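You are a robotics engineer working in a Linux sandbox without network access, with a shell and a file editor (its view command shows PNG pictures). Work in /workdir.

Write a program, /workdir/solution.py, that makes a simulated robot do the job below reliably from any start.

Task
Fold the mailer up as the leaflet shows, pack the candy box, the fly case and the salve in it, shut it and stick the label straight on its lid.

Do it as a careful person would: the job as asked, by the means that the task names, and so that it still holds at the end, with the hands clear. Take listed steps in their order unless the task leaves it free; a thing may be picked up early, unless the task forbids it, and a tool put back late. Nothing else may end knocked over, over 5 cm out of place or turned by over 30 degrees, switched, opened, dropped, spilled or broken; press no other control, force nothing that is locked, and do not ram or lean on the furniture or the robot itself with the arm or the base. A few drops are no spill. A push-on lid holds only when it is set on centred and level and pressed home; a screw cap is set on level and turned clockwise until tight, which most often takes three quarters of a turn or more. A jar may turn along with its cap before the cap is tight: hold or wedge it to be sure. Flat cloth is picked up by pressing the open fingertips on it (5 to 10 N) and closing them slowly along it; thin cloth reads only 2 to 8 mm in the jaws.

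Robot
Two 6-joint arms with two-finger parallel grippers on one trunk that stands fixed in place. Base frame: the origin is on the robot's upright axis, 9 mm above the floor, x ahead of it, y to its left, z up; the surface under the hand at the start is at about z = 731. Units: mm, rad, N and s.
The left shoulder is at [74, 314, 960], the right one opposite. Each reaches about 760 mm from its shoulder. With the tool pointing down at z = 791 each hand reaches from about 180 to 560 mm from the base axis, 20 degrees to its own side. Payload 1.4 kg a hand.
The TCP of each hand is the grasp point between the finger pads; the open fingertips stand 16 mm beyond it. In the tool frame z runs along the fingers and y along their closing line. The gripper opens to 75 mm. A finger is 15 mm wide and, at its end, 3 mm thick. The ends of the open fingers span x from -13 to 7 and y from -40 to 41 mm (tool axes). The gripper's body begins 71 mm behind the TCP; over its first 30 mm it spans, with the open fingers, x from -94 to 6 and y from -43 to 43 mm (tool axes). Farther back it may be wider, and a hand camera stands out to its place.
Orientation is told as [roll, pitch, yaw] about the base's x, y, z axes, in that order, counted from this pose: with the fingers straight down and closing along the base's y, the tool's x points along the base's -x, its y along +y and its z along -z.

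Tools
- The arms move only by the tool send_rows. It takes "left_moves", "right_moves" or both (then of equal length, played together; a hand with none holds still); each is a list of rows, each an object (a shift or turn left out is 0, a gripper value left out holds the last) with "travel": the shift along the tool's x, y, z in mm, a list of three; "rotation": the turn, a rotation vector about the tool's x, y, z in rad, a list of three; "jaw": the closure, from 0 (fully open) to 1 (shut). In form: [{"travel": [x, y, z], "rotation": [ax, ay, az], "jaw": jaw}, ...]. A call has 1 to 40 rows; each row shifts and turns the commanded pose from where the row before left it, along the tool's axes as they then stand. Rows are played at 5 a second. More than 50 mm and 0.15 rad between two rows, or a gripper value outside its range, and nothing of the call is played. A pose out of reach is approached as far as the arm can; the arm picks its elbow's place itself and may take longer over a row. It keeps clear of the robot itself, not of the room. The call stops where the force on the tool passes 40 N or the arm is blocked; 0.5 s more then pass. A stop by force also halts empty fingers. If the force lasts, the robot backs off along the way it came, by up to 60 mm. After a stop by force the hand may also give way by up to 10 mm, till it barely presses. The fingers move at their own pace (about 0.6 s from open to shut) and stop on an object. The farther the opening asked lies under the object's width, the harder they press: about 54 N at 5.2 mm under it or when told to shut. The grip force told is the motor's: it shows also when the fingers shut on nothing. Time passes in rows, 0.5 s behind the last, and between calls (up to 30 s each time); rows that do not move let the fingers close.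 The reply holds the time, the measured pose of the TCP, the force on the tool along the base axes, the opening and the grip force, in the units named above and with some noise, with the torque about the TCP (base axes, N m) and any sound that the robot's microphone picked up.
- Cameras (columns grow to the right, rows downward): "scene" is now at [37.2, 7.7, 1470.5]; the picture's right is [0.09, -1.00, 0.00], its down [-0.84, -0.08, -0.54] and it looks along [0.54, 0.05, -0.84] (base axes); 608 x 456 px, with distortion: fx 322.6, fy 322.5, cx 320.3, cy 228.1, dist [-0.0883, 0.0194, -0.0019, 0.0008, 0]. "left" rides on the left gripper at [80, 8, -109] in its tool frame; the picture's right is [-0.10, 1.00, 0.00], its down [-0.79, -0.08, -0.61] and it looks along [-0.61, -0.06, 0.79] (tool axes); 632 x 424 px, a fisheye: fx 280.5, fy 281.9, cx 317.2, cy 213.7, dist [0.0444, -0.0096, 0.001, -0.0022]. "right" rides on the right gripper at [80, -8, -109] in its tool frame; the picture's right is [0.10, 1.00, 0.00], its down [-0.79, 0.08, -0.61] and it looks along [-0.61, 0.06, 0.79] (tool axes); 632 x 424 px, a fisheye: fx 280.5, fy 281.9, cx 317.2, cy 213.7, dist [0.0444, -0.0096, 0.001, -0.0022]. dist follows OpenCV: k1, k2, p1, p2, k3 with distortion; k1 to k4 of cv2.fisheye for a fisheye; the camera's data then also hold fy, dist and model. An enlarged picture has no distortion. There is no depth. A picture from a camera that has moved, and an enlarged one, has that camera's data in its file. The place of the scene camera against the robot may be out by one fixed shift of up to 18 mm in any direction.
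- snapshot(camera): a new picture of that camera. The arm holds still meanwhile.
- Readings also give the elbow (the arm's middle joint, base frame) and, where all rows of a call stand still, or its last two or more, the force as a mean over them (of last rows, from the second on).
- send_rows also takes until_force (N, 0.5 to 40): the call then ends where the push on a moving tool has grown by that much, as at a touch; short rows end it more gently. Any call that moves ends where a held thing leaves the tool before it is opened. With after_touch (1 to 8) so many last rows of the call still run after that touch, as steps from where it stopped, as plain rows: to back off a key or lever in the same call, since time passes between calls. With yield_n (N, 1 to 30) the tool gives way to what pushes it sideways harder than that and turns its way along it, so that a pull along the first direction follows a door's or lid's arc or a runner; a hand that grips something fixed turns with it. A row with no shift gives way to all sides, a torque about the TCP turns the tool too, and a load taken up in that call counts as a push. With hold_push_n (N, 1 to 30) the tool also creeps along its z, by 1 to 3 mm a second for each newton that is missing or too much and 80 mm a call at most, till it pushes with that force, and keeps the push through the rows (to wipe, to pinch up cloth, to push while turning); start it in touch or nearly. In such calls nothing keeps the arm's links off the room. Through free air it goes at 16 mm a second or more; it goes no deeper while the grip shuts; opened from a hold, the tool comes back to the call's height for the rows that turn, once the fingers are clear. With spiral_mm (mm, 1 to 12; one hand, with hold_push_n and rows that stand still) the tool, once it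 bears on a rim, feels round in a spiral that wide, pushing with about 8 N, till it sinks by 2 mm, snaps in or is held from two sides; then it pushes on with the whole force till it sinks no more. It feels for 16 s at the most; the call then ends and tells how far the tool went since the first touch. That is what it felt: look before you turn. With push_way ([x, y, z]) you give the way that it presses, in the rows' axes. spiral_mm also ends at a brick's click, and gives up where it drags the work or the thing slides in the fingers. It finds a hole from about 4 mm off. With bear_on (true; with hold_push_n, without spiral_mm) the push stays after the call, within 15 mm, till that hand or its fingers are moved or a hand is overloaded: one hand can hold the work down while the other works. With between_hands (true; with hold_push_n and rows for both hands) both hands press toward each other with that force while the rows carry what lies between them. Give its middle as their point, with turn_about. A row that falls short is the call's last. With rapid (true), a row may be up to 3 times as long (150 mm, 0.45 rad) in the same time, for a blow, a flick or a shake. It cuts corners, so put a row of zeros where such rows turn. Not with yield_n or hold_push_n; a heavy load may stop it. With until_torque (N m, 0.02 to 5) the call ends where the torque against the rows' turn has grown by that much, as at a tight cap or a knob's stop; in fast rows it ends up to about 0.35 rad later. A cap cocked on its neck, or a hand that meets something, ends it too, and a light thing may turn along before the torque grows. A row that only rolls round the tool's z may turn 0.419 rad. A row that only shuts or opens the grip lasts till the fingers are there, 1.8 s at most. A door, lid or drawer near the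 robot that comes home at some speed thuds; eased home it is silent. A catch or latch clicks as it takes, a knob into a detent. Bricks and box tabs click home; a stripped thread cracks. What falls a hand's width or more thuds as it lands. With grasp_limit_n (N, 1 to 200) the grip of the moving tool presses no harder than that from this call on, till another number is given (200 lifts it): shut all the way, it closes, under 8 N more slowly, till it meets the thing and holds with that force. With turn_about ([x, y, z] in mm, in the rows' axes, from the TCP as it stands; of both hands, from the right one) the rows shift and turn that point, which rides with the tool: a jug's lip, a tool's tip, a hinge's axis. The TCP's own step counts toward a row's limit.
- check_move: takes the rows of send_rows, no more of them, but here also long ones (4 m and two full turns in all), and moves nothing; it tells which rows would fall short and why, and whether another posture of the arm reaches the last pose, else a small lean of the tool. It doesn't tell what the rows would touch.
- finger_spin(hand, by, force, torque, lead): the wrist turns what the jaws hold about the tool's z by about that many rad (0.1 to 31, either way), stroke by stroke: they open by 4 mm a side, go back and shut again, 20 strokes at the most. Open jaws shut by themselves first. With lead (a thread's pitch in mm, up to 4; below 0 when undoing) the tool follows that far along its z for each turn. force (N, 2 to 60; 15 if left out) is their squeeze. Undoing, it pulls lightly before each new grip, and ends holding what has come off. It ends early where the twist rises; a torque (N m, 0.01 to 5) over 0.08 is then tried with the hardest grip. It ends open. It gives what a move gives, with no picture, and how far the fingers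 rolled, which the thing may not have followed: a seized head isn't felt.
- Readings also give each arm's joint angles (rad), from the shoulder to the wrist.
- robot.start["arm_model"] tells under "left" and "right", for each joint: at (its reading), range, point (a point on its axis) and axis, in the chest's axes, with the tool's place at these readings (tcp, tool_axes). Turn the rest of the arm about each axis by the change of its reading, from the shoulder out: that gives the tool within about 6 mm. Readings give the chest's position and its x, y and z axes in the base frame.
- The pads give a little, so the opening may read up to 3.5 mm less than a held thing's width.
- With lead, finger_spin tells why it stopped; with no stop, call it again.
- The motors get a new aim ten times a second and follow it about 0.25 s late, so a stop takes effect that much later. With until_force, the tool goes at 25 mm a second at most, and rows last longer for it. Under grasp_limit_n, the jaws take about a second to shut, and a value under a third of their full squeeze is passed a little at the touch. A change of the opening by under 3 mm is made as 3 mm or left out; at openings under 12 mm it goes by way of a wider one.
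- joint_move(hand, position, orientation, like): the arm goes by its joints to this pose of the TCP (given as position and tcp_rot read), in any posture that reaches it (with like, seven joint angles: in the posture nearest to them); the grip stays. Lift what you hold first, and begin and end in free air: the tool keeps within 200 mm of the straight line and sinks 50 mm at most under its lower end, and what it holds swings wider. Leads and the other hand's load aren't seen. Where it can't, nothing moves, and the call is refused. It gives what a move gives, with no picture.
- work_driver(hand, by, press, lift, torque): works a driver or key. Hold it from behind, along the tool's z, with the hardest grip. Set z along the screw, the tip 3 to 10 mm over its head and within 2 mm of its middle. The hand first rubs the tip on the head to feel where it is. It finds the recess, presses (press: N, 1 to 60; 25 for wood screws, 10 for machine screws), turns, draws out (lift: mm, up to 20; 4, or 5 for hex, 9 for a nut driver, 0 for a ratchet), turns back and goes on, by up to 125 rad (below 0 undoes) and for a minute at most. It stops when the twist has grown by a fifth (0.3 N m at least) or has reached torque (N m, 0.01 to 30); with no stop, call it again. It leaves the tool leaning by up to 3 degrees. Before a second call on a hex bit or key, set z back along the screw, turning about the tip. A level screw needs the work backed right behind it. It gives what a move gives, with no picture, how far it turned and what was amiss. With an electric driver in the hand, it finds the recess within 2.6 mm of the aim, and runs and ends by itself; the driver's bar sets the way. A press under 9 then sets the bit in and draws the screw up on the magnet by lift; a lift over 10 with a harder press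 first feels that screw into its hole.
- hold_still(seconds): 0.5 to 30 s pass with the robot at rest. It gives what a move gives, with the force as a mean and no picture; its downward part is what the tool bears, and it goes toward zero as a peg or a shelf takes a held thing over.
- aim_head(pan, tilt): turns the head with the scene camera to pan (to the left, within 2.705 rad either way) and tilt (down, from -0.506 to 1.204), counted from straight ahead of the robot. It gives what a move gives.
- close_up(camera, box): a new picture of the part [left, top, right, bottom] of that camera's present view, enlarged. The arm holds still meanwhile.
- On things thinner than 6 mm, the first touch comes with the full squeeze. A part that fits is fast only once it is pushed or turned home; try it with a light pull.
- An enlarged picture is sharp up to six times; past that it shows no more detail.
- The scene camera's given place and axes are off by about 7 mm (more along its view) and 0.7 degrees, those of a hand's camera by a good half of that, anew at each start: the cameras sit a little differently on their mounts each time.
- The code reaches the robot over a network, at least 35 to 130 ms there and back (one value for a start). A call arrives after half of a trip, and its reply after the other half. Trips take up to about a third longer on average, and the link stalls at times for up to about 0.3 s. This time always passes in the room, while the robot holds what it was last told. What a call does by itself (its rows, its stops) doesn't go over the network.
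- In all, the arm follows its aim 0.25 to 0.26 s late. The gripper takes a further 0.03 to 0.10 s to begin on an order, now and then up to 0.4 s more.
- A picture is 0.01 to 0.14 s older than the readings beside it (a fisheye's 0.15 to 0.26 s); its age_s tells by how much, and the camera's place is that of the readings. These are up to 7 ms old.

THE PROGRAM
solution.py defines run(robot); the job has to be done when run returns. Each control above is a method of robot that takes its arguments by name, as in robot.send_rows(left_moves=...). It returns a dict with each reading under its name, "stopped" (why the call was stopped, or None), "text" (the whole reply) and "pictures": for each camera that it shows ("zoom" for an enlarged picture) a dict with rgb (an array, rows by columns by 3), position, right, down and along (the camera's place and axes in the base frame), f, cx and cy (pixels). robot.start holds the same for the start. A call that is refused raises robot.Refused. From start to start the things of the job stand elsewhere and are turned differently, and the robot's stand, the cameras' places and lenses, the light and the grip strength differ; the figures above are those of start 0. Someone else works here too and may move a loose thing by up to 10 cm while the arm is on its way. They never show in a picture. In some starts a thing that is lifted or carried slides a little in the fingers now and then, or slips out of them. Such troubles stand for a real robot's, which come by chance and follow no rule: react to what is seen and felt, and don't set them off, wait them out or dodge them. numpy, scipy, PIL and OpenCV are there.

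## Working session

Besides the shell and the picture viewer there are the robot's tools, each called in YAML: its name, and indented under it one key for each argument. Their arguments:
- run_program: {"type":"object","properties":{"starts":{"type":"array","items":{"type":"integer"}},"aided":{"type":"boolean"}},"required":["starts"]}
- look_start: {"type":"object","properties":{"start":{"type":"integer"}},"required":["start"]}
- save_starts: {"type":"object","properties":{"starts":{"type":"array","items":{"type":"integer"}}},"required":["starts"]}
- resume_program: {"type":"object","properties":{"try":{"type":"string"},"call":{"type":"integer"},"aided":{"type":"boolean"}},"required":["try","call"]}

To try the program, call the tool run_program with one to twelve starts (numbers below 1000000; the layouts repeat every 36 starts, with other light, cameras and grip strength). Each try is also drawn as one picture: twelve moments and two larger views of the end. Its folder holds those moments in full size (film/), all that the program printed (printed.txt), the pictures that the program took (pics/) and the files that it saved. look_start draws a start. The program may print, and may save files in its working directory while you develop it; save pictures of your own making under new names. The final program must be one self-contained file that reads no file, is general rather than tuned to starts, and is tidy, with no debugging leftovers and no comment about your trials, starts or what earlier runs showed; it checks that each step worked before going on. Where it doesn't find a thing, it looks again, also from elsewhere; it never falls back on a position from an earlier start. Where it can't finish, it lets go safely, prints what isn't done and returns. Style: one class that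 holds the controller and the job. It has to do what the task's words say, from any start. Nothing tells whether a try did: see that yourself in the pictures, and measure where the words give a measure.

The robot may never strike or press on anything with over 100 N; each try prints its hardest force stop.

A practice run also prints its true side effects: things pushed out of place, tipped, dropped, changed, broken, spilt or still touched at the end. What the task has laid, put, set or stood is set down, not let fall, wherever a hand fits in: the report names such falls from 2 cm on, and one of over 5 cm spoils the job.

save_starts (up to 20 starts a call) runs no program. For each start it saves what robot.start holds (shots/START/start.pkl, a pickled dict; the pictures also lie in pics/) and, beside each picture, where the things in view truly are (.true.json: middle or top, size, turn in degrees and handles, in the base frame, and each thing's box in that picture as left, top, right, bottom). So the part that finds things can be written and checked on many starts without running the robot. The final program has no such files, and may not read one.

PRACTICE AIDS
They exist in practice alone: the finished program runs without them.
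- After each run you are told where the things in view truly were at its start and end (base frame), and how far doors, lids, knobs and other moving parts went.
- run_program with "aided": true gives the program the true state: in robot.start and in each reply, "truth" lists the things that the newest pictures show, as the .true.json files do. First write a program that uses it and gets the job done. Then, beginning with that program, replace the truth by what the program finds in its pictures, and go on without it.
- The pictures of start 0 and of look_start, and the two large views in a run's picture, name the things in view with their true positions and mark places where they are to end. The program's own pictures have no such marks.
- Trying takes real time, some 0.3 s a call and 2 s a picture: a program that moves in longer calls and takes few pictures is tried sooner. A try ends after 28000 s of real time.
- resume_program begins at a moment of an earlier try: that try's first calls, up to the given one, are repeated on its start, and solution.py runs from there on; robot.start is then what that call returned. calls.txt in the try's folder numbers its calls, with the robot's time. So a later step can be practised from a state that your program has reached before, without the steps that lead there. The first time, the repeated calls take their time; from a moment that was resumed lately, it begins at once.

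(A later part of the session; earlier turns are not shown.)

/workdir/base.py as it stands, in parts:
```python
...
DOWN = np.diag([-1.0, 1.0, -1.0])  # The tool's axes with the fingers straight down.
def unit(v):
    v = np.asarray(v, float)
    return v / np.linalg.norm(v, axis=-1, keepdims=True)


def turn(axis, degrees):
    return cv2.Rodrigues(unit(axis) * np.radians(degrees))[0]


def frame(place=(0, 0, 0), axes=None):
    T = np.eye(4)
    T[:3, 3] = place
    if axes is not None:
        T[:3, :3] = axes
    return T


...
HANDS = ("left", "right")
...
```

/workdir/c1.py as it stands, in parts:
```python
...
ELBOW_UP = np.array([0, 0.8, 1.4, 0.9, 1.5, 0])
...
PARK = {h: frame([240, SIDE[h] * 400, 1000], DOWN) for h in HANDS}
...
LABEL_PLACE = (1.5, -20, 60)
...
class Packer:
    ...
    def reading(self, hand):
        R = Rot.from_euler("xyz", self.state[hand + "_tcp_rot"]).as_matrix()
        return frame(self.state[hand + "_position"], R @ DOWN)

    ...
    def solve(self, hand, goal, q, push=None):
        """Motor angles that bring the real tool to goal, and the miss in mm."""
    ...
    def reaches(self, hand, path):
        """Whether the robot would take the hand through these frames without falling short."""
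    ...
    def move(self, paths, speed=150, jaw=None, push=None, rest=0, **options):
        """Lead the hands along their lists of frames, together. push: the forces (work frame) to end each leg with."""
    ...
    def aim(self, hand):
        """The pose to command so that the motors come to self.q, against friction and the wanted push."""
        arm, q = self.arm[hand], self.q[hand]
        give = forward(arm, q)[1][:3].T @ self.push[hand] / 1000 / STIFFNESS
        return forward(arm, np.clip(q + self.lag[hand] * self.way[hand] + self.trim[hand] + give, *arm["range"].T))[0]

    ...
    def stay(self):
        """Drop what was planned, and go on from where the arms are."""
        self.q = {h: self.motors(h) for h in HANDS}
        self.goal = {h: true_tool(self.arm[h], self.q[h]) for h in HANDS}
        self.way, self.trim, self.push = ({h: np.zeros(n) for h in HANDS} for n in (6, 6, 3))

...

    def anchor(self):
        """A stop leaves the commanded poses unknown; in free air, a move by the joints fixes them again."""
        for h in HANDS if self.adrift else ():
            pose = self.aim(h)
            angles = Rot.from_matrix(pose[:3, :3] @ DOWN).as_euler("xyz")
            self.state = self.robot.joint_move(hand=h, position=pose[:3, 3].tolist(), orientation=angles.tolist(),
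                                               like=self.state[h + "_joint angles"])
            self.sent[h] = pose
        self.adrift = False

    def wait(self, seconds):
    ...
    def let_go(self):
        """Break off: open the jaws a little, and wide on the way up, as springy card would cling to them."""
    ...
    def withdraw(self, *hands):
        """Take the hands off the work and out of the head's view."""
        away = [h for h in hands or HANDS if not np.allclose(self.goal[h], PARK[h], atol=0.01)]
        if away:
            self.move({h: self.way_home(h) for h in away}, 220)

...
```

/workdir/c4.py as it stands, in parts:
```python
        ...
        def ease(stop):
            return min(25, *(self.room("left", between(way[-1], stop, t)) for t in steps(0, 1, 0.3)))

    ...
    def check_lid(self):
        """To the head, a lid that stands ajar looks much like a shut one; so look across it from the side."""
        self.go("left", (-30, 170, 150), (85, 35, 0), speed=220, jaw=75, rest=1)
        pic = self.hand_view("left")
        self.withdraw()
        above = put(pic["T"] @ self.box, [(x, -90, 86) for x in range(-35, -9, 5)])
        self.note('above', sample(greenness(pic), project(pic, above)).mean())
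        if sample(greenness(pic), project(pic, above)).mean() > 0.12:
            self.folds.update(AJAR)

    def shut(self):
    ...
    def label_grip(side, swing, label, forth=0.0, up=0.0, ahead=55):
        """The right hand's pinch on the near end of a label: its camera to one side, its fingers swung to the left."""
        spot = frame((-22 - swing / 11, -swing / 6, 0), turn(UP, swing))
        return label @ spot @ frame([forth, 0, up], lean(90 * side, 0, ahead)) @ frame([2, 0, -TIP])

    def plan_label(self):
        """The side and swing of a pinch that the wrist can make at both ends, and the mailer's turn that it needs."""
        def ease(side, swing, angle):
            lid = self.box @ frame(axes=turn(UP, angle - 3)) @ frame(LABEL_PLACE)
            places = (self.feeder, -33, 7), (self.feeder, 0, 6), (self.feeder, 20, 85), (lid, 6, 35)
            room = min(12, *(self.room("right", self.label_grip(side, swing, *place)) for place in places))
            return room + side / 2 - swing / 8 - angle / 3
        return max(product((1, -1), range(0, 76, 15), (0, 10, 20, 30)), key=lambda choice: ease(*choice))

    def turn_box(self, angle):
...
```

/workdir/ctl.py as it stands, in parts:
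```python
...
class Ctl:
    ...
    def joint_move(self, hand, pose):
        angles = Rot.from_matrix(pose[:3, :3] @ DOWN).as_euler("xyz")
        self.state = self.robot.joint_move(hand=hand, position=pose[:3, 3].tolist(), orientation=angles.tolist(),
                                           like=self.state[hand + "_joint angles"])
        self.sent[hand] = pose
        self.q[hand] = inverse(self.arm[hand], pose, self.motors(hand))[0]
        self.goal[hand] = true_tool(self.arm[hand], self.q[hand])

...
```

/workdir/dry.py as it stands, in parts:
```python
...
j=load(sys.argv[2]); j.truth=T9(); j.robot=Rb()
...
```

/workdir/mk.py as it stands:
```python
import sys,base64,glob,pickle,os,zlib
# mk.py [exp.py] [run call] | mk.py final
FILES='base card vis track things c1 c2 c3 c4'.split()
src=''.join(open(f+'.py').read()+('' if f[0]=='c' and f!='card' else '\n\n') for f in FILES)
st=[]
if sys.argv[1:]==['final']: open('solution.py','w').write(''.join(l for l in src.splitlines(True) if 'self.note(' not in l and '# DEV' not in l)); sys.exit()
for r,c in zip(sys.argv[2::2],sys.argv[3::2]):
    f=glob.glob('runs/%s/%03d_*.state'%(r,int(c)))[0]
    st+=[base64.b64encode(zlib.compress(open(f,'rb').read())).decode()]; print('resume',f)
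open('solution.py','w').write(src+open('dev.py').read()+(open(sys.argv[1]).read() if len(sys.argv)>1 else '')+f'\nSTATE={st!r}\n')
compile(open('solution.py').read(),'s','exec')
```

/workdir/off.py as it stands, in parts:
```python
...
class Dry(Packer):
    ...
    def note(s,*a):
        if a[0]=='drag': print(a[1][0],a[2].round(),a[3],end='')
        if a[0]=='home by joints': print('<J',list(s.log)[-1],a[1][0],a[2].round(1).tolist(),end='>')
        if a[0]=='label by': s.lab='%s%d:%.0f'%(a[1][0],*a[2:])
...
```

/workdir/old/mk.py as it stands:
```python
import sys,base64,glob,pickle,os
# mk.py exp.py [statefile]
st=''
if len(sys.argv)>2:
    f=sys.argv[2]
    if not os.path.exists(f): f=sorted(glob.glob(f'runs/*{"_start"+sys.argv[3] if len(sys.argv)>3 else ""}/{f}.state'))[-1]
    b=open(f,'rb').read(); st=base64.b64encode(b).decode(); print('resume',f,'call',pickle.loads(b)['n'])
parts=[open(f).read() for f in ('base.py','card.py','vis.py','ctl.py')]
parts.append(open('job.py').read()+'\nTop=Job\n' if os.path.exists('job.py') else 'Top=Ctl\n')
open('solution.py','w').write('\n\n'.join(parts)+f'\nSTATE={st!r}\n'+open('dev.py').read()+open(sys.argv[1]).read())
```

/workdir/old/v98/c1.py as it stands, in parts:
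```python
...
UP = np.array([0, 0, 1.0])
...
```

resume_program:
  try: "101_start922"
  call: 1042

```text
start 922: the program ran to its end; ended at 1625 s after 6 calls; force stops 1, the hardest at 40 N; side effects: none; picture: runs/102_start922/film.png
truly, at the start (base frame, mm): mailer middle [411.0, 75.0, 732.0], turned 114.0 degrees; candy box middle [479.0, 310.0, 739.0], turned 88.0 degrees; mailer inside top [408.0, 73.0, 734.0], turned 114.0 degrees; fly case middle [453.0, 425.0, 739.0], turned -22.0 degrees; salve middle [304.0, 334.0, 739.0], turned 101.0 degrees; label middle [275.0, -318.0, 806.0], turned -79.0 degrees; label feeder middle [319.0, -309.0, 768.0], turned -79.0 degrees; mailer right inner wall middle [337.0, 245.0, 732.0], turned to -0.0 degrees (shut 90.0, open 0.0); mailer right wall top middle [349.0, 217.0, 732.0], turned to -0.0 degrees (shut 90.0, open 0.0); mailer right outer wall middle [362.0, 187.0, 732.0], turned to -0.0 degrees (shut 90.0, open 0.0); mailer right back ear middle [294.0, 146.0, 732.0], turned to 0.0 degrees (shut 90.0, open 0.0); mailer right front ear middle [439.0, 209.0, 732.0], turned to -0.0 degrees (shut 90.0, open 0.0); mailer right lid wing middle [224.0, 105.0, 732.0], turned to 0.0 degrees (shut 90.0, open 0.0); mailer back wall middle [337.0, 42.0, 732.0], turned to -0.0 degrees (shut 90.0, open 0.0); mailer front wall middle [485.0, 107.0, 732.0], turned to 0.0 degrees (shut 90.0, open 0.0); mailer lid middle [265.0, 11.0, 732.0], turned to -0.0 degrees (shut 90.0, open 0.0)
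truly, at the end (base frame, mm): mailer middle [429.0, 78.0, 732.0], turned -88.0 degrees; candy box middle [439.0, 51.0, 742.0], turned 92.0 degrees; mailer inside top [433.0, 78.0, 734.0], turned -88.0 degrees; fly case middle [432.0, 79.0, 759.0], turned -89.0 degrees; salve middle [437.0, 116.0, 742.0], turned 47.0 degrees; label middle [275.0, -318.0, 806.0], turned -79.0 degrees; label feeder middle [319.0, -309.0, 768.0], turned -79.0 degrees; mailer left wall top middle [426.0, 168.0, 791.0], turned to 81.0 degrees (shut 90.0, open 0.0); mailer left front ear middle [397.0, 167.0, 760.0], turned to 89.4 degrees (shut 90.0, open 0.0); mailer left outer wall middle [426.0, 171.0, 762.0], turned to 89.6 degrees (shut 90.0, open 0.0); mailer left inner wall middle [426.0, 164.0, 763.0], turned to 98.2 degrees (shut 90.0, open 0.0); mailer left lid wing middle [427.0, 157.0, 767.0], turned to 96.5 degrees (shut 90.0, open 0.0); mailer left back ear middle [455.0, 169.0, 759.0], turned to 89.5 degrees (shut 90.0, open 0.0); mailer leaflet middle [623.0, 395.0, 864.0], turned -92.0 degrees; mailer front wall middle [377.0, 76.0, 761.0], turned to 89.1 degrees (shut 90.0, open 0.0); mailer tuck flap middle [380.0, 76.0, 760.0], turned to 88.2 degrees (shut 90.0, open 0.0)
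truly, parts that move: mailer right inner wall turns from 90 (shut) to 0 (open) degrees: -0 at the start, -2.7 to 111.1 on the way, 87.5 at the end; mailer right wall top turns from 90 (shut) to 0 (open) degrees: -0 at the start, -0 to 103.5 on the way, 91.8 at the end; mailer right outer wall turns from 90 (shut) to 0 (open) degrees: -0 at the start, -0 to 90.5 on the way, 89.5 at the end; mailer right back ear turns from 90 (shut) to 0 (open) degrees: 0 at the start, -31.2 to 172 on the way, 89.5 at the end; mailer right front ear turns from 90 (shut) to 0 (open) degrees: -0 at the start, -38 to 160 on the way, 89.4 at the end; mailer right lid wing turns from 90 (shut) to 0 (open) degrees: 0 at the start, -15.5 to 164.7 on the way, 96.5 at the end; mailer back wall turns from 90 (shut) to 0 (open) degrees: -0 at the start, -0.1 to 149.1 on the way, 91.3 at the end; mailer front wall turns from 90 (shut) to 0 (open) degrees: 0 at the start, 0 to 149.3 on the way, 89.1 at the end
```

```bash
cd /workdir && cut -c1-600 runs/102_start922/printed.txt | sed 's/ *$//'
```

```text
30 [-17, -22, -24, -7] right hand would fall short: row 1, 2, 3, 4 (row 1: the arm would meet the robot's body; short by 29.0 mm and 0.262 rad; no clear posture reaches the last pose from here; it does with the tool turned by [-0.035, 0.209, 0.157] rad about the base axes)
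45 [16, -11, -13, -6] right hand would fall short: row 3 (row 3: the arm would meet the robot's body; short by 34.0 mm and 0.0 rad; another posture of the arm reaches the last pose)
60 [39, -11, -12, 24] every row is in reach
75 [56, 4, -12, 58] every row is in reach
```

```bash
cd /workdir; for f in runs/09[2-9]*/printed.txt; do s=$(echo $f | sed 's/runs.//; s/_start/:/; s/\/.*//'); x=$(grep 'fold_tuck\]' $f | grep -o '\(lid\|tuck\)[=~][-0-9~]*' | sed 's/lid=/l/; s/tuck=/t/' | tr '\n' ' '); [ -n "$x" ] && echo -n "$s $x| "; done; echo; grep -h "fold_tuck" runs/099_start130/trace.txt | cut -c1-170; echo; grep -h "fold_tuck" runs/09[2-9]*/trace.txt | grep -o "tilt=[0-9]*" | sort | uniq -c | tr '\n' ' '; ls runs | grep -E "^09[2-9]" | sed 's/.*start//' | awk '$1%36==17' | tr '\n' ' '
```

```text
092:14 lid~19 t59~56 | 092:19 lid~21 t59~56 | 092:22 l13~17 t59~56 | 092:23 lid~10 t56~52 | 092:27 lid~16 t59~56 | 092:31 lid~18 t59~56 | 092:32 l9~13 t59~55 | 092:33 l10~15 t59~56 | 092:34 lid~17 tuck~56 | 092:7 lid~19 tuck~56 | 092:9 l16~20 t59~56 | 093:23 lid~8 t58~53 | 093:29 l14~18 t59~55 | 093:35 l12~17 t59~55 | 093:38 l5~10 t54~51 | 093:39 l19~24 t56~52 | 093:40 l14~18 t60~56 | 093:41 lid~16 t59~55 | 093:43 l10~15 t59~56 | 093:44 l11~15 t60~56 | 093:48 lid~20 t59~55 | 093:54 l13~17 t60~57 | 093:56 l13~17 t59~56 | 094:36 l15~20 t58~54 | 094:38 l15~20 t60~56 | 094:42 lid~18 t59~56 | 094:47 lid~17 t59~56 | 094:49 lid~19 t59~55 | 094:51 l16~21 t59~55 | 094:60 lid~16 t60~56 | 094:62 lid~13 t59~56 | 094:64 l8~13 t59~56 | 094:84 lid~17 t59~56 | 094:92 l11~15 t59~55 | 095:100 lid~13 t60~56 | 095:120 lid~19 t59~56 | 095:128 lid~14 t59~55 | 095:46 lid~17 t60~56 | 095:68 l11~15 t59~56 | 095:74 lid~15 t60~57 | 095:77 l12~17 t59~55 | 095:80 l11~15 t59~55 | 095:90 l11~16 t60~56 | 095:94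 l11~15 t59~55 | 095:96 l16~20 t60~56 | 095:98 lid~12 t59~56 | 098:96 l17~20 t57~54 | 099:109 l14~19 t59~55 | 099:110 l17~21 t59~56 | 099:113 l11~16 t59~56 | 099:118 lid~16 t59~55 | 099:126 l13~18 t59~55 | 099:130 l9~14 t60~56 | 099:134 l11~15 t56~53 | 099:135 lid~16 t59~56 | 099:136 l8~13 t60~56 | 099:139 lid~16 t60~56 | 099:141 l12~17 t59~55 | 099:164 l12~16 t59~56 | 
746 fold_tuck:9 R 51,123,208 e -3,1,-0 F -6,-1,-0 w43.7 | 
747 fold_tuck:10 R 55,54,211 e 1,0,2 F 1,1,2 w43.7 | 
752 fold_tuck:12 R 54,52,214 e -0,-2,5 F -2,-1,1 w1.9 | 
753 fold_tuck:22 R -3,52,131 e -9,-2,-6 F -3,2,6 w2.2 | lid=8 tuck=108 x=436 y=78 yaw=9
754 fold_tuck:25 R -48,56,135 e 5,2,5 F 2,-1,1 w2.4 | B=91 lid=26 tuck=80 x=430 y=71 yaw=6
755 fold_tuck:26 R -26,55,166 e 2,1,4 F -1,-0,-0 w1.9 | lid=10 tuck=70 y=75
756 fold_tuck:27 R -26,54,165 e 2,1,3 F -0,-0,-2 w30.0 | tuck=60
757 fold_tuck:28 R -31,123,159 e -4,1,-4 F 1,-1,-1 w30.0 | 

     21 tilt=0       1 tilt=1       1 tilt=19      17 tilt=2       2 tilt=3       1 tilt=4       1 tilt=6 
```

```bash
cd /workdir && for r in 093_start38 093_start39 092_start23 099_start134 098_start96 099_start139 099_start136; do echo $r $(grep -B1 'fold_tuck\]' runs/$r/printed.txt | grep -o 'at .*' | tr '\n' ' '); grep -h "fold_tuck" runs/$r/trace.txt | tail -n 6 | head -n 3 | cut -c1-170; done
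```

```text
093_start38 at 67 N (the readings are from after the stop); the command at 465,50,19
690 fold_tuck:6 R 56,124,210 e -0,2,2 F -8,-1,-1 w43.6 | lid=-1
691 fold_tuck:7 R 56,55,205 e 1,2,-4 F 4,1,0 w43.6 | 
695 fold_tuck:9 R 56,54,209 e 0,0,-0 F 3,-1,0 w2.0 | 
093_start39 at 433,51,10 at 443,57,11
638 fold_tuck:9 R 55,53,207 e -1,-1,-2 F -5,-0,1 w2.0 | x=417
639 fold_tuck:10 R 9,54,141 e 3,0,4 F 0,3,13 w2.3 | lid=14 tuck=107 x=424 y=52 z=740 yaw=12 tilt=6
640 fold_tuck:11 R -54,55,125 e -1,1,-5 F 3,4,5 w2.6 | B=91 lid=41 tuck=60 x=426 y=54 z=735 tilt=0
092_start23 at 432,40,5 at 418,34,3
662 fold_tuck:9 R 55,52,208 e -0,-1,-1 F 0,-0,1 w2.0 | 
663 fold_tuck:10 R -3,55,125 e -10,1,-12 F -3,2,5 w2.3 | B=90 lid=8 tuck=103 x=452 yaw=7
664 fold_tuck:11 R -46,58,131 e 6,5,1 F 3,-0,1 w2.3 | lid=18 tuck=86 x=435 y=31 z=751 yaw=4 tilt=2
099_start134 at 413,129,3 at 410,129,2
724 fold_tuck:12 R 53,54,207 e -1,0,-2 F -0,-0,-0 w2.1 | 
725 fold_tuck:22 R -4,50,137 e -10,-4,-0 F -2,-0,5 w2.1 | lid=12 tuck=103 x=435 y=135 yaw=6
726 fold_tuck:25 R -47,57,142 e 6,3,11 F 1,-1,2 w2.1 | lid=28 tuck=76 x=425 y=122 z=744 yaw=3 tilt=3
098_start96 at 440,51,9
798 fold_tuck:18 R 30,55,196 e 5,2,3 F -4,0,2 w2.0 | lid=-9 tuck=56 x=432 y=45 z=747 yaw=7
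799 fold_tuck:20 R -0,57,143 e -7,3,6 F -4,3,10 w2.0 | lid=11 tuck=108 x=438 y=47 z=745 yaw=11 tilt=0
801 fold_tuck:22 R -58,54,128 e -5,0,-2 F 1,-1,0 w2.0 | lid=43 tuck=58 y=49 z=747 tilt=1
099_start139 at 434,32,5 at 433,31,4
727 fold_tuck:12 R 57,53,213 e 2,-0,4 F -0,0,0 w2.0 | 
728 fold_tuck:22 R -3,53,135 e -9,-0,-2 F -3,2,8 w2.0 | B=90 lid=9 tuck=108 x=443 y=35 yaw=7
729 fold_tuck:25 R -51,58,129 e 2,5,-1 F 3,1,3 w2.2 | B=91 lid=29 tuck=77 x=437 y=30 yaw=5
099_start136 at 414,79,3 at 410,78,-1
867 fold_tuck:12 R 57,53,210 e 0,-1,1 F -1,0,-0 w1.9 | 
868 fold_tuck:22 R 1,52,133 e -6,-2,-4 F -2,2,7 w2.5 | lid=9 tuck=108 x=421 y=79 yaw=6
869 fold_tuck:25 R -47,56,141 e 6,2,11 F 1,-0,3 w2.5 | lid=23 tuck=84 x=409 y=69 z=739 yaw=1
```

```bash
cd /workdir && python3 - <<'E'
def sub(f,a,b):
    s=open(f).read(); assert s.count(a)==1,(f,a); open(f,'w').write(s.replace(a,b))
sub('c1.py','''    def anchor(self):
        """A stop leaves the commanded poses unknown; in free air, a move by the joints fixes them again."""
        for h in HANDS if self.adrift else ():
            pose = self.aim(h)
            angles = Rot.from_matrix(pose[:3, :3] @ DOWN).as_euler("xyz")
            self.state = self.robot.joint_move(hand=h, position=pose[:3, 3].tolist(), orientation=angles.tolist(),
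                                               like=self.state[h + "_joint angles"])
            self.sent[h] = pose
        self.adrift = False
''','''    def by_joints(self, hand, pose, q):
        """Let the robot take the arm to a commanded pose by its joints, in the posture nearest to q."""
        angles = Rot.from_matrix(pose[:3, :3] @ DOWN).as_euler("xyz")
        self.state = self.robot.joint_move(hand=hand, position=pose[:3, 3].tolist(), orientation=angles.tolist(),
                                           like=np.insert(q, 2, 0).tolist())
        self.sent[hand] = pose

    def anchor(self):
        """A stop leaves the commanded poses unknown; in free air, a move by the joints fixes them again."""
        for h in HANDS if self.adrift else ():
            self.by_joints(h, self.aim(h), self.q[h])
        self.adrift = False
''')
sub('c1.py','''                self.withdraw()
                return
        raise RuntimeError("the hands do not come clear")
''','''                self.withdraw()
                return
        for h in HANDS:
            self.by_joints(h, PARK[h], self.solve(h, PARK[h], ELBOW_UP)[0])
        self.stay()
''')
sub('c4.py','''            return room + side / 2 - swing / 8 - angle / 3
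        return max(product((1, -1), range(0, 76, 15), (0, 10, 20, 30)), key=lambda choice: ease(*choice))
''','''            return room + 25 * in_reach[side, swing] + side / 2 - swing / 8 - angle / 3
        pinches, way = ((1, -1), range(0, 76, 15)), ((-30, 70), (-36, 0), (-16, -2), (0, -2))
        in_reach = {pinch: self.reaches("right", [self.label_grip(*pinch, self.feeder, *place) for place in way])
                    for pinch in product(*pinches)}
        self.note('in reach', [p for p in in_reach if in_reach[p]])
        return max(product(*pinches, (0, 10, 20, 30)), key=lambda choice: ease(*choice))
''')
E
cat > e.py <<'E'
def exp(j):
    j.state=j.robot.start; j.sent={h:j.reading(h) for h in HANDS}
    for h in HANDS: j.arm[h]['error']*=0; print(h,j.state[h+'_joint angles'],j.state[h+'_position'])
    j.stay(); j.adrift=True
    j.let_go(); j.anchor()
    for h in HANDS: print(h,j.state[h+'_joint angles'],j.state[h+'_position'])
    j.feeder=frame([270,-318,802],turn(UP,11)); print(j.plan_label())
E
python3 mk.py e.py 099_start130 781
```

```text
resume runs/099_start130/781_shut_lid.state
```

resume_program:
  try: "101_start922"
  call: 1084

```text
start 922: the program ran to its end; ended at 1677 s after 17 calls; force stops 0; side effects: none; picture: runs/103_start922/film.png
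truly, at the start (base frame, mm): mailer middle [411.0, 75.0, 732.0], turned 114.0 degrees; candy box middle [479.0, 310.0, 739.0], turned 88.0 degrees; mailer inside top [408.0, 73.0, 734.0], turned 114.0 degrees; fly case middle [453.0, 425.0, 739.0], turned -22.0 degrees; salve middle [304.0, 334.0, 739.0], turned 101.0 degrees; label middle [275.0, -318.0, 806.0], turned -79.0 degrees; label feeder middle [319.0, -309.0, 768.0], turned -79.0 degrees; mailer right inner wall middle [337.0, 245.0, 732.0], turned to -0.0 degrees (shut 90.0, open 0.0); mailer right wall top middle [349.0, 217.0, 732.0], turned to -0.0 degrees (shut 90.0, open 0.0); mailer right outer wall middle [362.0, 187.0, 732.0], turned to -0.0 degrees (shut 90.0, open 0.0); mailer right back ear middle [294.0, 146.0, 732.0], turned to 0.0 degrees (shut 90.0, open 0.0); mailer right front ear middle [439.0, 209.0, 732.0], turned to -0.0 degrees (shut 90.0, open 0.0); mailer right lid wing middle [224.0, 105.0, 732.0], turned to 0.0 degrees (shut 90.0, open 0.0); mailer back wall middle [337.0, 42.0, 732.0], turned to -0.0 degrees (shut 90.0, open 0.0); mailer front wall middle [485.0, 107.0, 732.0], turned to 0.0 degrees (shut 90.0, open 0.0); mailer lid middle [265.0, 11.0, 732.0], turned to -0.0 degrees (shut 90.0, open 0.0)
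truly, at the end (base frame, mm): label middle [275.0, -318.0, 806.0], turned -79.0 degrees; label feeder middle [319.0, -309.0, 768.0], turned -79.0 degrees; mailer left wall top middle [426.0, 168.0, 791.0], turned to 81.0 degrees (shut 90.0, open 0.0); mailer left outer wall middle [426.0, 171.0, 762.0], turned to 89.6 degrees (shut 90.0, open 0.0); mailer left inner wall middle [426.0, 164.0, 763.0], turned to 98.2 degrees (shut 90.0, open 0.0); mailer leaflet middle [623.0, 395.0, 864.0], turned -92.0 degrees; mailer front wall middle [377.0, 76.0, 761.0], turned to 89.1 degrees (shut 90.0, open 0.0); mailer lid middle [429.0, 78.0, 788.0], turned to 91.4 degrees (shut 90.0, open 0.0)
truly, parts that move: mailer right inner wall turns from 90 (shut) to 0 (open) degrees: -0 at the start, -0 to 87.5 on the way, 87.5 at the end; mailer right wall top turns from 90 (shut) to 0 (open) degrees: -0 at the start, -0 to 91.8 on the way, 91.8 at the end; mailer right outer wall turns from 90 (shut) to 0 (open) degrees: -0 at the start, -0 to 89.5 on the way, 89.5 at the end; mailer right back ear turns from 90 (shut) to 0 (open) degrees: 0 at the start, 0 to 0 on the way, 0 at the end; mailer right front ear turns from 90 (shut) to 0 (open) degrees: -0 at the start, -0 to -0 on the way, -0 at the end; mailer right lid wing turns from 90 (shut) to 0 (open) degrees: 0 at the start, 0 to 0 on the way, 0 at the end; mailer back wall turns from 90 (shut) to 0 (open) degrees: -0 at the start, -0 to -0 on the way, -0 at the end; mailer front wall turns from 90 (shut) to 0 (open) degrees: 0 at the start, 0 to 89.1 on the way, 89.1 at the end
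```

```bash
cd /workdir && cut -c1-330 runs/103_start922/printed.txt | sed 's/ *$//' | head -50
```

```text
left [0.086, 0.456, 0.0, 1.983, 0.387, 0.62, -1.213] [438.3, 155.4, 850.5]
right [-0.866, 0.223, 0.0, 2.45, 0.75, 0.641, -0.417] [251.4, -335.9, 856.8]
left [-0.422, -0.087, 0.0, 1.838, 1.403, 1.566, -0.419] [240.7, 399.7, 998.3]
right [-0.419, -0.106, 0.0, 1.841, 1.405, 1.578, -0.41] [238.5, -399.9, 1001.6]
  # in reach [(-1, 75)]
(-1, 75, 0)
```

```bash
cd /workdir && grep -c "out of reach" runs/09[2-9]*/printed.txt | grep -v ":0" | sed 's/runs.//; s/.printed.txt//' | tr '\n' ' '; echo; grep -h "out of reach" runs/09[2-9]*/printed.txt | cut -c1-210 | head -24; grep -c "out of reach" runs/0[78]*/printed.txt | grep -v ":0" | sed 's/runs.//; s/.printed.txt//' | tr '\n' ' '
```

```text
092_start22:27 092_start27:1 092_start32:1 092_start33:2 092_start7:1 093_start29:1 093_start38:58 093_start43:1 093_start56:16 094_start36:1 094_start58:19 094_start62:1 094_start64:26 094_start92:10 095_start100:12 095_start128:8 095_start74:1 095_start94:22 095_start98:1 099_start118:3 099_start130:5 099_start134:1 099_start135:4 099_start136:13 099_start141:2 099_start164:3 
  ! 86 right hand out of reach, approached as far as the arm can: row 1 (row 1: the arm would meet the robot's body; short by 8.0 mm and 0.017 rad)
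  ! 87 right hand out of reach, approached as far as the arm can: row 1 (row 1: the arm would meet the robot's body; short by 10.0 mm and 0.017 rad)
  ! 88 right hand out of reach, approached as far as the arm can: row 1 (row 1: the arm would meet the robot's body; short by 7.0 mm and 0.017 rad)
  ! 99 right hand out of reach, approached as far as the arm can: row 1 (row 1: the arm would meet the robot's body; short by 16.0 mm and 0.035 rad)
  ! 100 right hand out of reach, approached as far as the arm can: row 1 (row 1: the arm would meet the robot's body; short by 11.0 mm and 0.035 rad)
  ! 110 right hand out of reach, approached as far as the arm can: row 1 (row 1: the arm would meet the robot's body; short by 5.0 mm and 0.017 rad)
  ! 111 right hand out of reach, approached as far as the arm can: row 1 (row 1: the arm would meet the robot's body; short by 18.0 mm and 0.052 rad)
  ! 112 right hand out of reach, approached as far as the arm can: row 1 (row 1: the arm would meet the robot's body; short by 12.0 mm and 0.035 rad)
  ! 122 right hand out of reach, approached as far as the arm can: row 1 (row 1: the arm would meet the robot's body; short by 11.0 mm and 0.017 rad)
  ! 123 right hand out of reach, approached as far as the arm can: row 1 (row 1: the arm would meet the robot's body; short by 13.0 mm and 0.035 rad)
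  ! 124 right hand out of reach, approached as far as the arm can: row 1 (row 1: the arm would meet the robot's body; short by 11.0 mm and 0.035 rad)
  ! 135 left hand out of reach, approached as far as the arm can: row 4 (row 4: the arm would meet the robot's body; short by 4.0 mm and 0.0 rad)
  ! 136 left hand out of reach, approached as far as the arm can: row 1 (row 1: the arm would meet the robot's body; short by 13.0 mm and 0.052 rad)
  ! 167 left hand out of reach, approached as far as the arm can: row 3 (row 3: the arm would meet the robot's body; short by 6.0 mm and 0.0 rad)
  ! 168 left hand out of reach, approached as far as the arm can: row 1 (row 1: the arm would meet the robot's body; short by 9.0 mm and 0.0 rad)
  ! 169 left hand out of reach, approached as far as the arm can: row 1 (row 1: the arm would meet the robot's body; short by 10.0 mm and 0.035 rad)
  ! 366 left hand out of reach, approached as far as the arm can: row 3 (row 3: the arm would meet the robot's body; short by 8.0 mm and 0.0 rad)
  ! 367 left hand out of reach, approached as far as the arm can: row 1 (row 1: the arm would meet the robot's body; short by 20.0 mm and 0.0 rad)
  ! 368 left hand out of reach, approached as far as the arm can: row 1 (row 1: the arm would meet the robot's body; short by 21.0 mm and 0.017 rad)
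  ! 380 left hand out of reach, approached as far as the arm can: row 16 (row 16: joint 4 at its end (1 is at the shoulder); short by 20.0 mm and 0.105 rad)
  ! 381 left hand out of reach, approached as far as the arm can: row 1 (row 1: joint 4 at its end (1 is at the shoulder); short by 23.0 mm and 0.105 rad)
  ! 388 left hand out of reach, approached as far as the arm can: row 10 (row 10: the arm would meet the robot's body; short by 26.0 mm and 0.105 rad)
  ! 390 left hand out of reach, approached as far as the arm can: row 4 (row 4: the arm would meet the robot's body; short by 18.0 mm and 0.0 rad)
  ! 391 left hand out of reach, approached as far as the arm can: row 1 (row 1: the arm would meet the robot's body; short by 22.0 mm and 0.017 rad)
079_start29:2 082_start1:4 082_start12:3 082_start20:4 082_start26:3 082_start33:6 082_start7:3 084_start12:2 084_start20:24 084_start22:8 084_start28:69 084_start33:4 084_start5:1 088_start2:1 088_start20:9 088_start3:1 088_start5:1 089_start3:1 
```

```bash
cd /workdir && cat > e.py <<'E'
def exp(j):
    j.state=j.robot.start; j.sent={h:j.reading(h) for h in HANDS}
    print(j.state['text'][:900])
    for h in HANDS: j.arm[h]['error']*=0
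    j.stay()
    j.box=frame([429,78,732],turn(UP,1.5))
    try: j.move({"right": j.label_grip(-1,45,j.box@frame(LABEL_PLACE), 0, 85, 70)}, 120, {"right": 0}, rest=2)
    finally: print(j.state['right_joint angles'],j.state['right_position'],j.sent['right'][:3,3])
E
python3 mk.py e.py 099_start130 781
```

```text
resume runs/099_start130/781_shut_lid.state
```

resume_program:
  try: "101_start922"
  call: 1060

```text
start 922: the program ran to its end; ended at 1659 s after 18 calls; force stops 0; side effects: none; picture: runs/104_start922/film.png
truly, at the start (base frame, mm): mailer middle [411.0, 75.0, 732.0], turned 114.0 degrees; candy box middle [479.0, 310.0, 739.0], turned 88.0 degrees; mailer inside top [408.0, 73.0, 734.0], turned 114.0 degrees; fly case middle [453.0, 425.0, 739.0], turned -22.0 degrees; salve middle [304.0, 334.0, 739.0], turned 101.0 degrees; label middle [275.0, -318.0, 806.0], turned -79.0 degrees; label feeder middle [319.0, -309.0, 768.0], turned -79.0 degrees; mailer right inner wall middle [337.0, 245.0, 732.0], turned to -0.0 degrees (shut 90.0, open 0.0); mailer right wall top middle [349.0, 217.0, 732.0], turned to -0.0 degrees (shut 90.0, open 0.0); mailer right outer wall middle [362.0, 187.0, 732.0], turned to -0.0 degrees (shut 90.0, open 0.0); mailer right back ear middle [294.0, 146.0, 732.0], turned to 0.0 degrees (shut 90.0, open 0.0); mailer right front ear middle [439.0, 209.0, 732.0], turned to -0.0 degrees (shut 90.0, open 0.0); mailer right lid wing middle [224.0, 105.0, 732.0], turned to 0.0 degrees (shut 90.0, open 0.0); mailer back wall middle [337.0, 42.0, 732.0], turned to -0.0 degrees (shut 90.0, open 0.0); mailer front wall middle [485.0, 107.0, 732.0], turned to 0.0 degrees (shut 90.0, open 0.0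); mailer lid middle [265.0, 11.0, 732.0], turned to -0.0 degrees (shut 90.0, open 0.0)
truly, at the end (base frame, mm): label middle [275.0, -318.0, 806.0], turned -79.0 degrees; label feeder middle [319.0, -309.0, 768.0], turned -79.0 degrees; mailer left wall top middle [426.0, 168.0, 791.0], turned to 81.0 degrees (shut 90.0, open 0.0); mailer right wall top middle [431.0, -12.0, 790.0], turned to 91.8 degrees (shut 90.0, open 0.0); mailer left outer wall middle [426.0, 171.0, 762.0], turned to 89.6 degrees (shut 90.0, open 0.0); mailer right outer wall middle [431.0, -16.0, 762.0], turned to 89.5 degrees (shut 90.0, open 0.0); mailer left inner wall middle [426.0, 164.0, 763.0], turned to 98.2 degrees (shut 90.0, open 0.0); mailer right inner wall middle [431.0, -9.0, 762.0], turned to 87.5 degrees (shut 90.0, open 0.0); mailer leaflet middle [623.0, 395.0, 864.0], turned -92.0 degrees; mailer front wall middle [377.0, 76.0, 761.0], turned to 89.1 degrees (shut 90.0, open 0.0); mailer lid middle [429.0, 78.0, 788.0], turned to 91.4 degrees (shut 90.0, open 0.0)
truly, parts that move: mailer right inner wall turns from 90 (shut) to 0 (open) degrees: -0 at the start, -0 to 87.5 on the way, 87.5 at the end; mailer right wall top turns from 90 (shut) to 0 (open) degrees: -0 at the start, -0 to 91.8 on the way, 91.8 at the end; mailer right outer wall turns from 90 (shut) to 0 (open) degrees: -0 at the start, -0 to 89.5 on the way, 89.5 at the end; mailer right back ear turns from 90 (shut) to 0 (open) degrees: 0 at the start, 0 to 0 on the way, 0 at the end; mailer right front ear turns from 90 (shut) to 0 (open) degrees: -0 at the start, -0 to -0 on the way, -0 at the end; mailer right lid wing turns from 90 (shut) to 0 (open) degrees: 0 at the start, 0 to 0 on the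 way, 0 at the end; mailer back wall turns from 90 (shut) to 0 (open) degrees: -0 at the start, -0 to -0 on the way, -0 at the end; mailer front wall turns from 90 (shut) to 0 (open) degrees: 0 at the start, 0 to 89.1 on the way, 89.1 at the end
```

```bash
cd /workdir && cut -c1-230 runs/104_start922/printed.txt | sed 's/ *$//' | grep -v "^left" | head -40
```

```text
clock: 1644.7
right_position: [251.1, -333.3, 911.9]
right_tcp_rot: [0.956, -0.054, -0.62]
right_wrist_force: [0.0, 0.7, 2.1]
right_ft_torque: [-0.01, 0.09, 0.01]
right_gripper_width: 0.0
right_grip_force: 39.9
right_joint angles: [-0.857, 0.044, 0.0, 2.367, 1.005, 0.641, -0.405]
right_elbow: [81.0, -324.0, 1223.8]
chest position: [0.1, 0.2, 959.9]
chest axes: [[1.0, 0.0, 0.0], [0.0, 1.0, 0.0], [0.0, 0.0, 1.0]]
head pan, tilt: [0.079, 1.051]
stops so far: 1, the hardest at 40 N
  ! 782 right hand out of reach, approached as far as the arm can: row 1 (row 1: the arm would meet the robot's body; short by 21.0 mm and 0.017 rad)
  ! 783 right hand out of reach, approached as far as the arm can: row 1 (row 1: the arm would meet the robot's body; short by 24.0 mm and 0.017 rad)
  ! 784 right hand out of reach, approached as far as the arm can: row 1 (row 1: the arm would meet the robot's body; short by 23.0 mm and 0.017 rad)
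  ! 785 right hand out of reach, approached as far as the arm can: row 1 (row 1: the arm would meet the robot's body; short by 22.0 mm and 0.017 rad)
  ! 786 right hand out of reach, approached as far as the arm can: row 1 (row 1: the arm would meet the robot's body; short by 24.0 mm and 0.017 rad)
  ! 787 right hand out of reach, approached as far as the arm can: row 1 (row 1: the arm would meet the robot's body; short by 24.0 mm and 0.035 rad)
  ! 788 right hand out of reach, approached as far as the arm can: row 1 (row 1: the arm would meet the robot's body; short by 24.0 mm and 0.017 rad)
  ! 789 right hand out of reach, approached as far as the arm can: row 1 (row 1: the arm would meet the robot's body; short by 23.0 mm and 0.017 rad)
  ! 790 right hand out of reach, approached as far as the arm can: row 1 (row 1: the arm would meet the robot's body; short by 25.0 mm and 0.035 rad)
  ! 791 right hand out of reach, approached as far as the arm can: row 1 (row 1: the arm would meet the robot's body; short by 26.0 mm and 0.035 rad)
  ! 792 right hand out of reach, approached as far as the arm can: row 1 (row 1: the arm would meet the robot's body; short by 25.0 mm and 0.017 rad)
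  ! 793 right hand out of reach, approached as far as the arm can: row 1 (row 1: the arm would meet the robot's body; short by 25.0 mm and 0.017 rad)
  ! 794 right hand out of reach, approached as far as the arm can: row 1 (row 1: the arm would meet the robot's body; short by 24.0 mm and 0.017 rad)
  ! 795 right hand out of reach, approached as far as the arm can: row 1 (row 1: the arm would meet the robot's body; short by 23.0 mm and 0.017 rad)
  ! 796 right hand out of reach, approached as far as the arm can: row 1 (row 1: the arm would meet the robot's body; short by 23.0 mm and 0.017 rad)
  ! 797 right hand out of reach, approached as far as the arm can: row 1 (row 1: the arm would meet the robot's body; short by 24.0 mm and 0.017 rad)
  ! 798 right hand out of reach, approached as far as the arm can: row 1 (row 1: the arm would meet the robot's body; short by 25.0 mm and 0.017 rad)
[-0.845, 0.044, 0.0, 2.389, 0.979, 0.625, -0.394] [251.5, -327.6, 909.3] [397.4  43.2 883.7]
```

```bash
cd /workdir && cat > e.py <<'E'
def exp(j):
    r=j.robot.r; j.state=r.start; T0=j.reading('right'); d=unit(np.array([146,376,-28.]))
    def go(*xs,left=False):
        rows=[{'travel':(T0[:3,:3].T@d*x).tolist()} for x in xs]
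        j.state=r.send_rows(right_moves=rows,**({'left_moves':[{'travel':[0,0,-10]} for x in xs]} if left else {}))
        print(xs,'-> %.1f'%((j.reading('right')-T0)[:3,3]@d),j.state['right_position'],j.state['left_position'][2],j.state['stopped'],re.findall(r'can: (.*)',j.state['text']))
    def home():
        j.state=r.joint_move(hand='right',position=T0[:3,3].tolist(),orientation=r.start['right_tcp_rot'],like=r.start['right_joint angles']); print('home')
    go(-30); go(30); go(14); go(0); go(-44); home()
    go(24); go(24); go(0); go(-39,-39); home()
    go(45); go(-37.5,-37.5); home()
    go(-30); go(20,20,20,20,20,left=True); go(-20); go(-20); home()
    go(8); go(3); go(3); go(3); go(-47)
E
python3 mk.py e.py 099_start130 781
```

```text
resume runs/099_start130/781_shut_lid.state
```

resume_program:
  try: "101_start922"
  call: 1060

```text
start 922: the program ran to its end; ended at 1664 s after 24 calls; force stops 0; side effects: none; picture: runs/105_start922/film.png
truly, at the start (base frame, mm): mailer middle [411.0, 75.0, 732.0], turned 114.0 degrees; candy box middle [479.0, 310.0, 739.0], turned 88.0 degrees; mailer inside top [408.0, 73.0, 734.0], turned 114.0 degrees; fly case middle [453.0, 425.0, 739.0], turned -22.0 degrees; salve middle [304.0, 334.0, 739.0], turned 101.0 degrees; label middle [275.0, -318.0, 806.0], turned -79.0 degrees; label feeder middle [319.0, -309.0, 768.0], turned -79.0 degrees; mailer right inner wall middle [337.0, 245.0, 732.0], turned to -0.0 degrees (shut 90.0, open 0.0); mailer right wall top middle [349.0, 217.0, 732.0], turned to -0.0 degrees (shut 90.0, open 0.0); mailer right outer wall middle [362.0, 187.0, 732.0], turned to -0.0 degrees (shut 90.0, open 0.0); mailer right back ear middle [294.0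, 146.0, 732.0], turned to 0.0 degrees (shut 90.0, open 0.0); mailer right front ear middle [439.0, 209.0, 732.0], turned to -0.0 degrees (shut 90.0, open 0.0); mailer right lid wing middle [224.0, 105.0, 732.0], turned to 0.0 degrees (shut 90.0, open 0.0); mailer back wall middle [337.0, 42.0, 732.0], turned to -0.0 degrees (shut 90.0, open 0.0); mailer front wall middle [485.0, 107.0, 732.0], turned to 0.0 degrees (shut 90.0, open 0.0); mailer lid middle [265.0, 11.0, 732.0], turned to -0.0 degrees (shut 90.0, open 0.0)
truly, at the end (base frame, mm): label middle [275.0, -318.0, 806.0], turned -79.0 degrees; label feeder middle [319.0, -309.0, 768.0], turned -79.0 degrees; mailer left wall top middle [426.0, 168.0, 791.0], turned to 81.0 degrees (shut 90.0, open 0.0); mailer left outer wall middle [426.0, 171.0, 762.0], turned to 89.6 degrees (shut 90.0, open 0.0); mailer left inner wall middle [426.0, 164.0, 763.0], turned to 98.2 degrees (shut 90.0, open 0.0); mailer right wall top middle [431.0, -12.0, 790.0], turned to 91.8 degrees (shut 90.0, open 0.0); mailer right outer wall middle [431.0, -16.0, 762.0], turned to 89.5 degrees (shut 90.0, open 0.0); mailer right inner wall middle [431.0, -9.0, 762.0], turned to 87.5 degrees (shut 90.0, open 0.0); mailer leaflet middle [623.0, 395.0, 864.0], turned -92.0 degrees; mailer front wall middle [377.0, 76.0, 761.0], turned to 89.1 degrees (shut 90.0, open 0.0); mailer lid middle [429.0, 78.0, 788.0], turned to 91.4 degrees (shut 90.0, open 0.0)
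truly, parts that move: mailer right inner wall turns from 90 (shut) to 0 (open) degrees: -0 at the start, -0 to 87.5 on the way, 87.5 at the end; mailer right wall top turns from 90 (shut) to 0 (open) degrees: -0 at the start, -0 to 91.8 on the way, 91.8 at the end; mailer right outer wall turns from 90 (shut) to 0 (open) degrees: -0 at the start, -0 to 89.5 on the way, 89.5 at the end; mailer right back ear turns from 90 (shut) to 0 (open) degrees: 0 at the start, 0 to 0 on the way, 0 at the end; mailer right front ear turns from 90 (shut) to 0 (open) degrees: -0 at the start, -0 to -0 on the way, -0 at the end; mailer right lid wing turns from 90 (shut) to 0 (open) degrees: 0 at the start, 0 to 0 on the way, 0 at the end; mailer back wall turns from 90 (shut) to 0 (open) degrees: -0 at the start, -0 to -0 on the way, -0 at the end; mailer front wall turns from 90 (shut) to 0 (open) degrees: 0 at the start, 0 to 89.1 on the way, 89.1 at the end
```

```bash
cd /workdir && cut -c1-230 runs/105_start922/printed.txt | sed 's/ *$//' | head -40
```

```text
(-30,) -> -25.0 [240.8, -356.3, 910.0] 1006.6 None []
(30,) -> 2.7 [250.3, -330.3, 909.5] 1006.6 None []
(14,) -> 4.9 [250.5, -328.0, 909.7] 1006.6 None ["row 1 (row 1: the arm would meet the robot's body; short by 11.0 mm and 0.0 rad)"]
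(0,) -> 4.8 [250.5, -328.1, 909.7] 1006.6 None []
(-44,) -> -36.4 [237.4, -367.0, 913.4] 1006.6 None []
home
(24,) -> 12.1 [255.7, -322.3, 909.4] 1006.6 None ["row 1 (row 1: the arm would meet the robot's body; short by 11.0 mm and 0.0 rad)"]
(24,) -> 12.0 [255.5, -322.3, 909.4] 1006.6 None ["row 1 (row 1: the arm would meet the robot's body; short by 24.0 mm and 0.0 rad)"]
(0,) -> 12.0 [255.5, -322.3, 909.4] 1006.6 None []
(-39, -39) -> -61.1 [228.6, -389.9, 916.9] 1006.6 None []
home
(45,) -> 8.6 [253.9, -325.2, 910.5] 1006.6 None ["row 1 (row 1: the arm would meet the robot's body; short by 38.0 mm and 0.0 rad)"]
(-37.5, -37.5) -> -64.8 [228.9, -394.1, 915.9] 1006.6 None []
home
(-30,) -> -28.4 [239.0, -359.0, 914.5] 1006.6 None []
(20, 20, 20, 20, 20) -> 6.1 [252.2, -327.2, 912.1] 1033.1 None ['row 3 (row 3: joint 4 at its end (1 is at the shoulder); short by 5.0 mm and 0.0 rad)', "row 3 (row 3: the arm would meet the robot's body; short by 21.0 mm and 0.0
(-20,) -> -10.4 [246.7, -342.6, 914.4] 1033.1 None []
(-20,) -> -30.0 [240.8, -361.3, 915.4] 1033.1 None []
home
(8,) -> 5.6 [252.0, -327.8, 909.7] 1033.1 None []
(3,) -> 8.8 [253.5, -325.0, 909.1] 1033.1 None []
(3,) -> 11.1 [255.2, -323.2, 908.5] 1033.1 None []
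(3,) -> 13.9 [256.2, -320.6, 908.2] 1033.1 None []
(-47,) -> -29.0 [239.3, -359.9, 911.5] 1033.1 None []
```

```bash
cd /workdir && cat > oor.py <<'E'
import re,glob,sys
for d in sorted(glob.glob('runs/%s*'%sys.argv[1])):
    try: tr=[(int(l.split()[0]),l.split()[1]) for l in open(d+'/trace.txt')]
    except OSError: continue
    ep={}; L=open(d+'/printed.txt').read().split('\n')
    for i,l in enumerate(L):
        m=re.match(r'  ! (\d+) (\w+) hand out of reach.*\(row \d+: (.*); short by ([\d.]+) mm and ([\d.]+)',l)
        if m:
            n=int(m[1]); where=next((w for k,w in tr if k>=n),'?'); tag=next((re.match(r'\[(.*?)\]',x)[1] for x in L[i:] if x.startswith('[')),'?')
            why=re.sub(r" at its end.*",'',m[3]).replace("the arm would meet the ","").replace("robot's ","").replace('oint ','')
            ep.setdefault((tag,),{}).setdefault((where,m[2][0],why),[]).append(round(float(m[4])))
    if ep: print(d[5:].replace('_start',':'),'(%d)'%(int(d.split('start')[1])%36),' '.join('[%s] '%t[0]+' '.join('%s %s %s=%s'%(*k,'+'.join(map(str,v))) for k,v in e.items()) for t,e in ep.items()))
E
python3 oor.py '09[4-9]'
```

```text
094:36 (0) [132 crease_wall_1] withdraw:4 r j4=17
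094:58 (22) [93 slide] rub:9 r body=8+10+11 [105 slide] rub:9 r body=19+18 [117 slide] rub:9 r body=8+15 [129 slide] rub:9 l body=5+7 [154 slide] rub:5 r body=7 rub:6 r body=8+8+7 [169 slide] rub:5 r body=9 rub:6 r body=8+6+7 [183 slide] rub:6 r body=4+7
094:62 (26) [728 fold_wing_r] clamp:4 l body=15
094:64 (28) [714 pack_s] take:12 l body=8+18 settle:9 l body=21+19+17+17 let_go:2 l body=32 withdraw:4 l j4=4+9+8+8+8+6 [740 pack_s] take:12 l body=11+19 settle:9 l body=22+20+17+18 let_go:2 l body=33 withdraw:4 l j4=6+8+8+8+9+6
094:92 (20) [110 slide] rub:9 l body=5+13 [122 slide] rub:9 l body=17+8 [134 slide] rub:9 l body=6+23 [146 slide] rub:9 l body=15+12 [158 slide] rub:9 l body=10+16
095:100 (28) [704 pack_s] take:12 l body=8+20 settle:9 l body=20+17+17+16 let_go:4 l body=32 withdraw:4 l j4=11+8+6+8+8
095:128 (20) [111 slide] rub:9 l body=8+16 [125 slide] rub:9 l body=19+5 [139 slide] rub:9 l body=8+15 [743 pack_c] withdraw:4 l j4=10+9
095:74 (2) [78 look] calibrate:12 r body=4
095:94 (22) [95 slide] rub:9 r body=12+13+9 [109 slide] rub:9 r body=18+17 [123 slide] rub:9 r body=14+19 [137 slide] rub:9 r body=7+16+17 [151 slide] rub:9 r body=7+22+11 [165 slide] rub:9 r body=6+12+23 [179 slide] rub:9 l body=6+15 [295 crease_wall_-] crease_wall:19 l body=4+10 withdraw:4 l j4=15+8
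095:98 (26) [724 fold_wing_r] clamp:4 l body=29
099:118 (10) [148 crease_wall_-] crease_wall:19 l body=3 let_go:4 l j4=32+11
099:130 (22) [95 slide] rub:9 r body=7+9+18 [109 slide] rub:9 l body=4+10
099:134 (26) [712 fold_wing_r] clamp:4 l body=20
099:135 (27) [338 fold_ear_l_1] pin:2 r body=9 [361 fold_ear_l_-] pin:2 r body=13 [380 fold_ear_l_-] pin:2 r body=14 [396 nudge_walls_l] pin:2 r body=5
099:136 (28) [714 pack_s] take:14 l body=11+18 settle:9 l body=22+21+19+18 let_go:4 l body=38 withdraw:4 l j4=6+8+8+8+8+8
099:141 (33) [613 drag_f] rub:9 l body=5 [702 fold_wing_r] clamp:4 l body=19
099:164 (20) [111 slide] rub:9 l body=14+6 [585 drag_s] rub:5 l body=24
```

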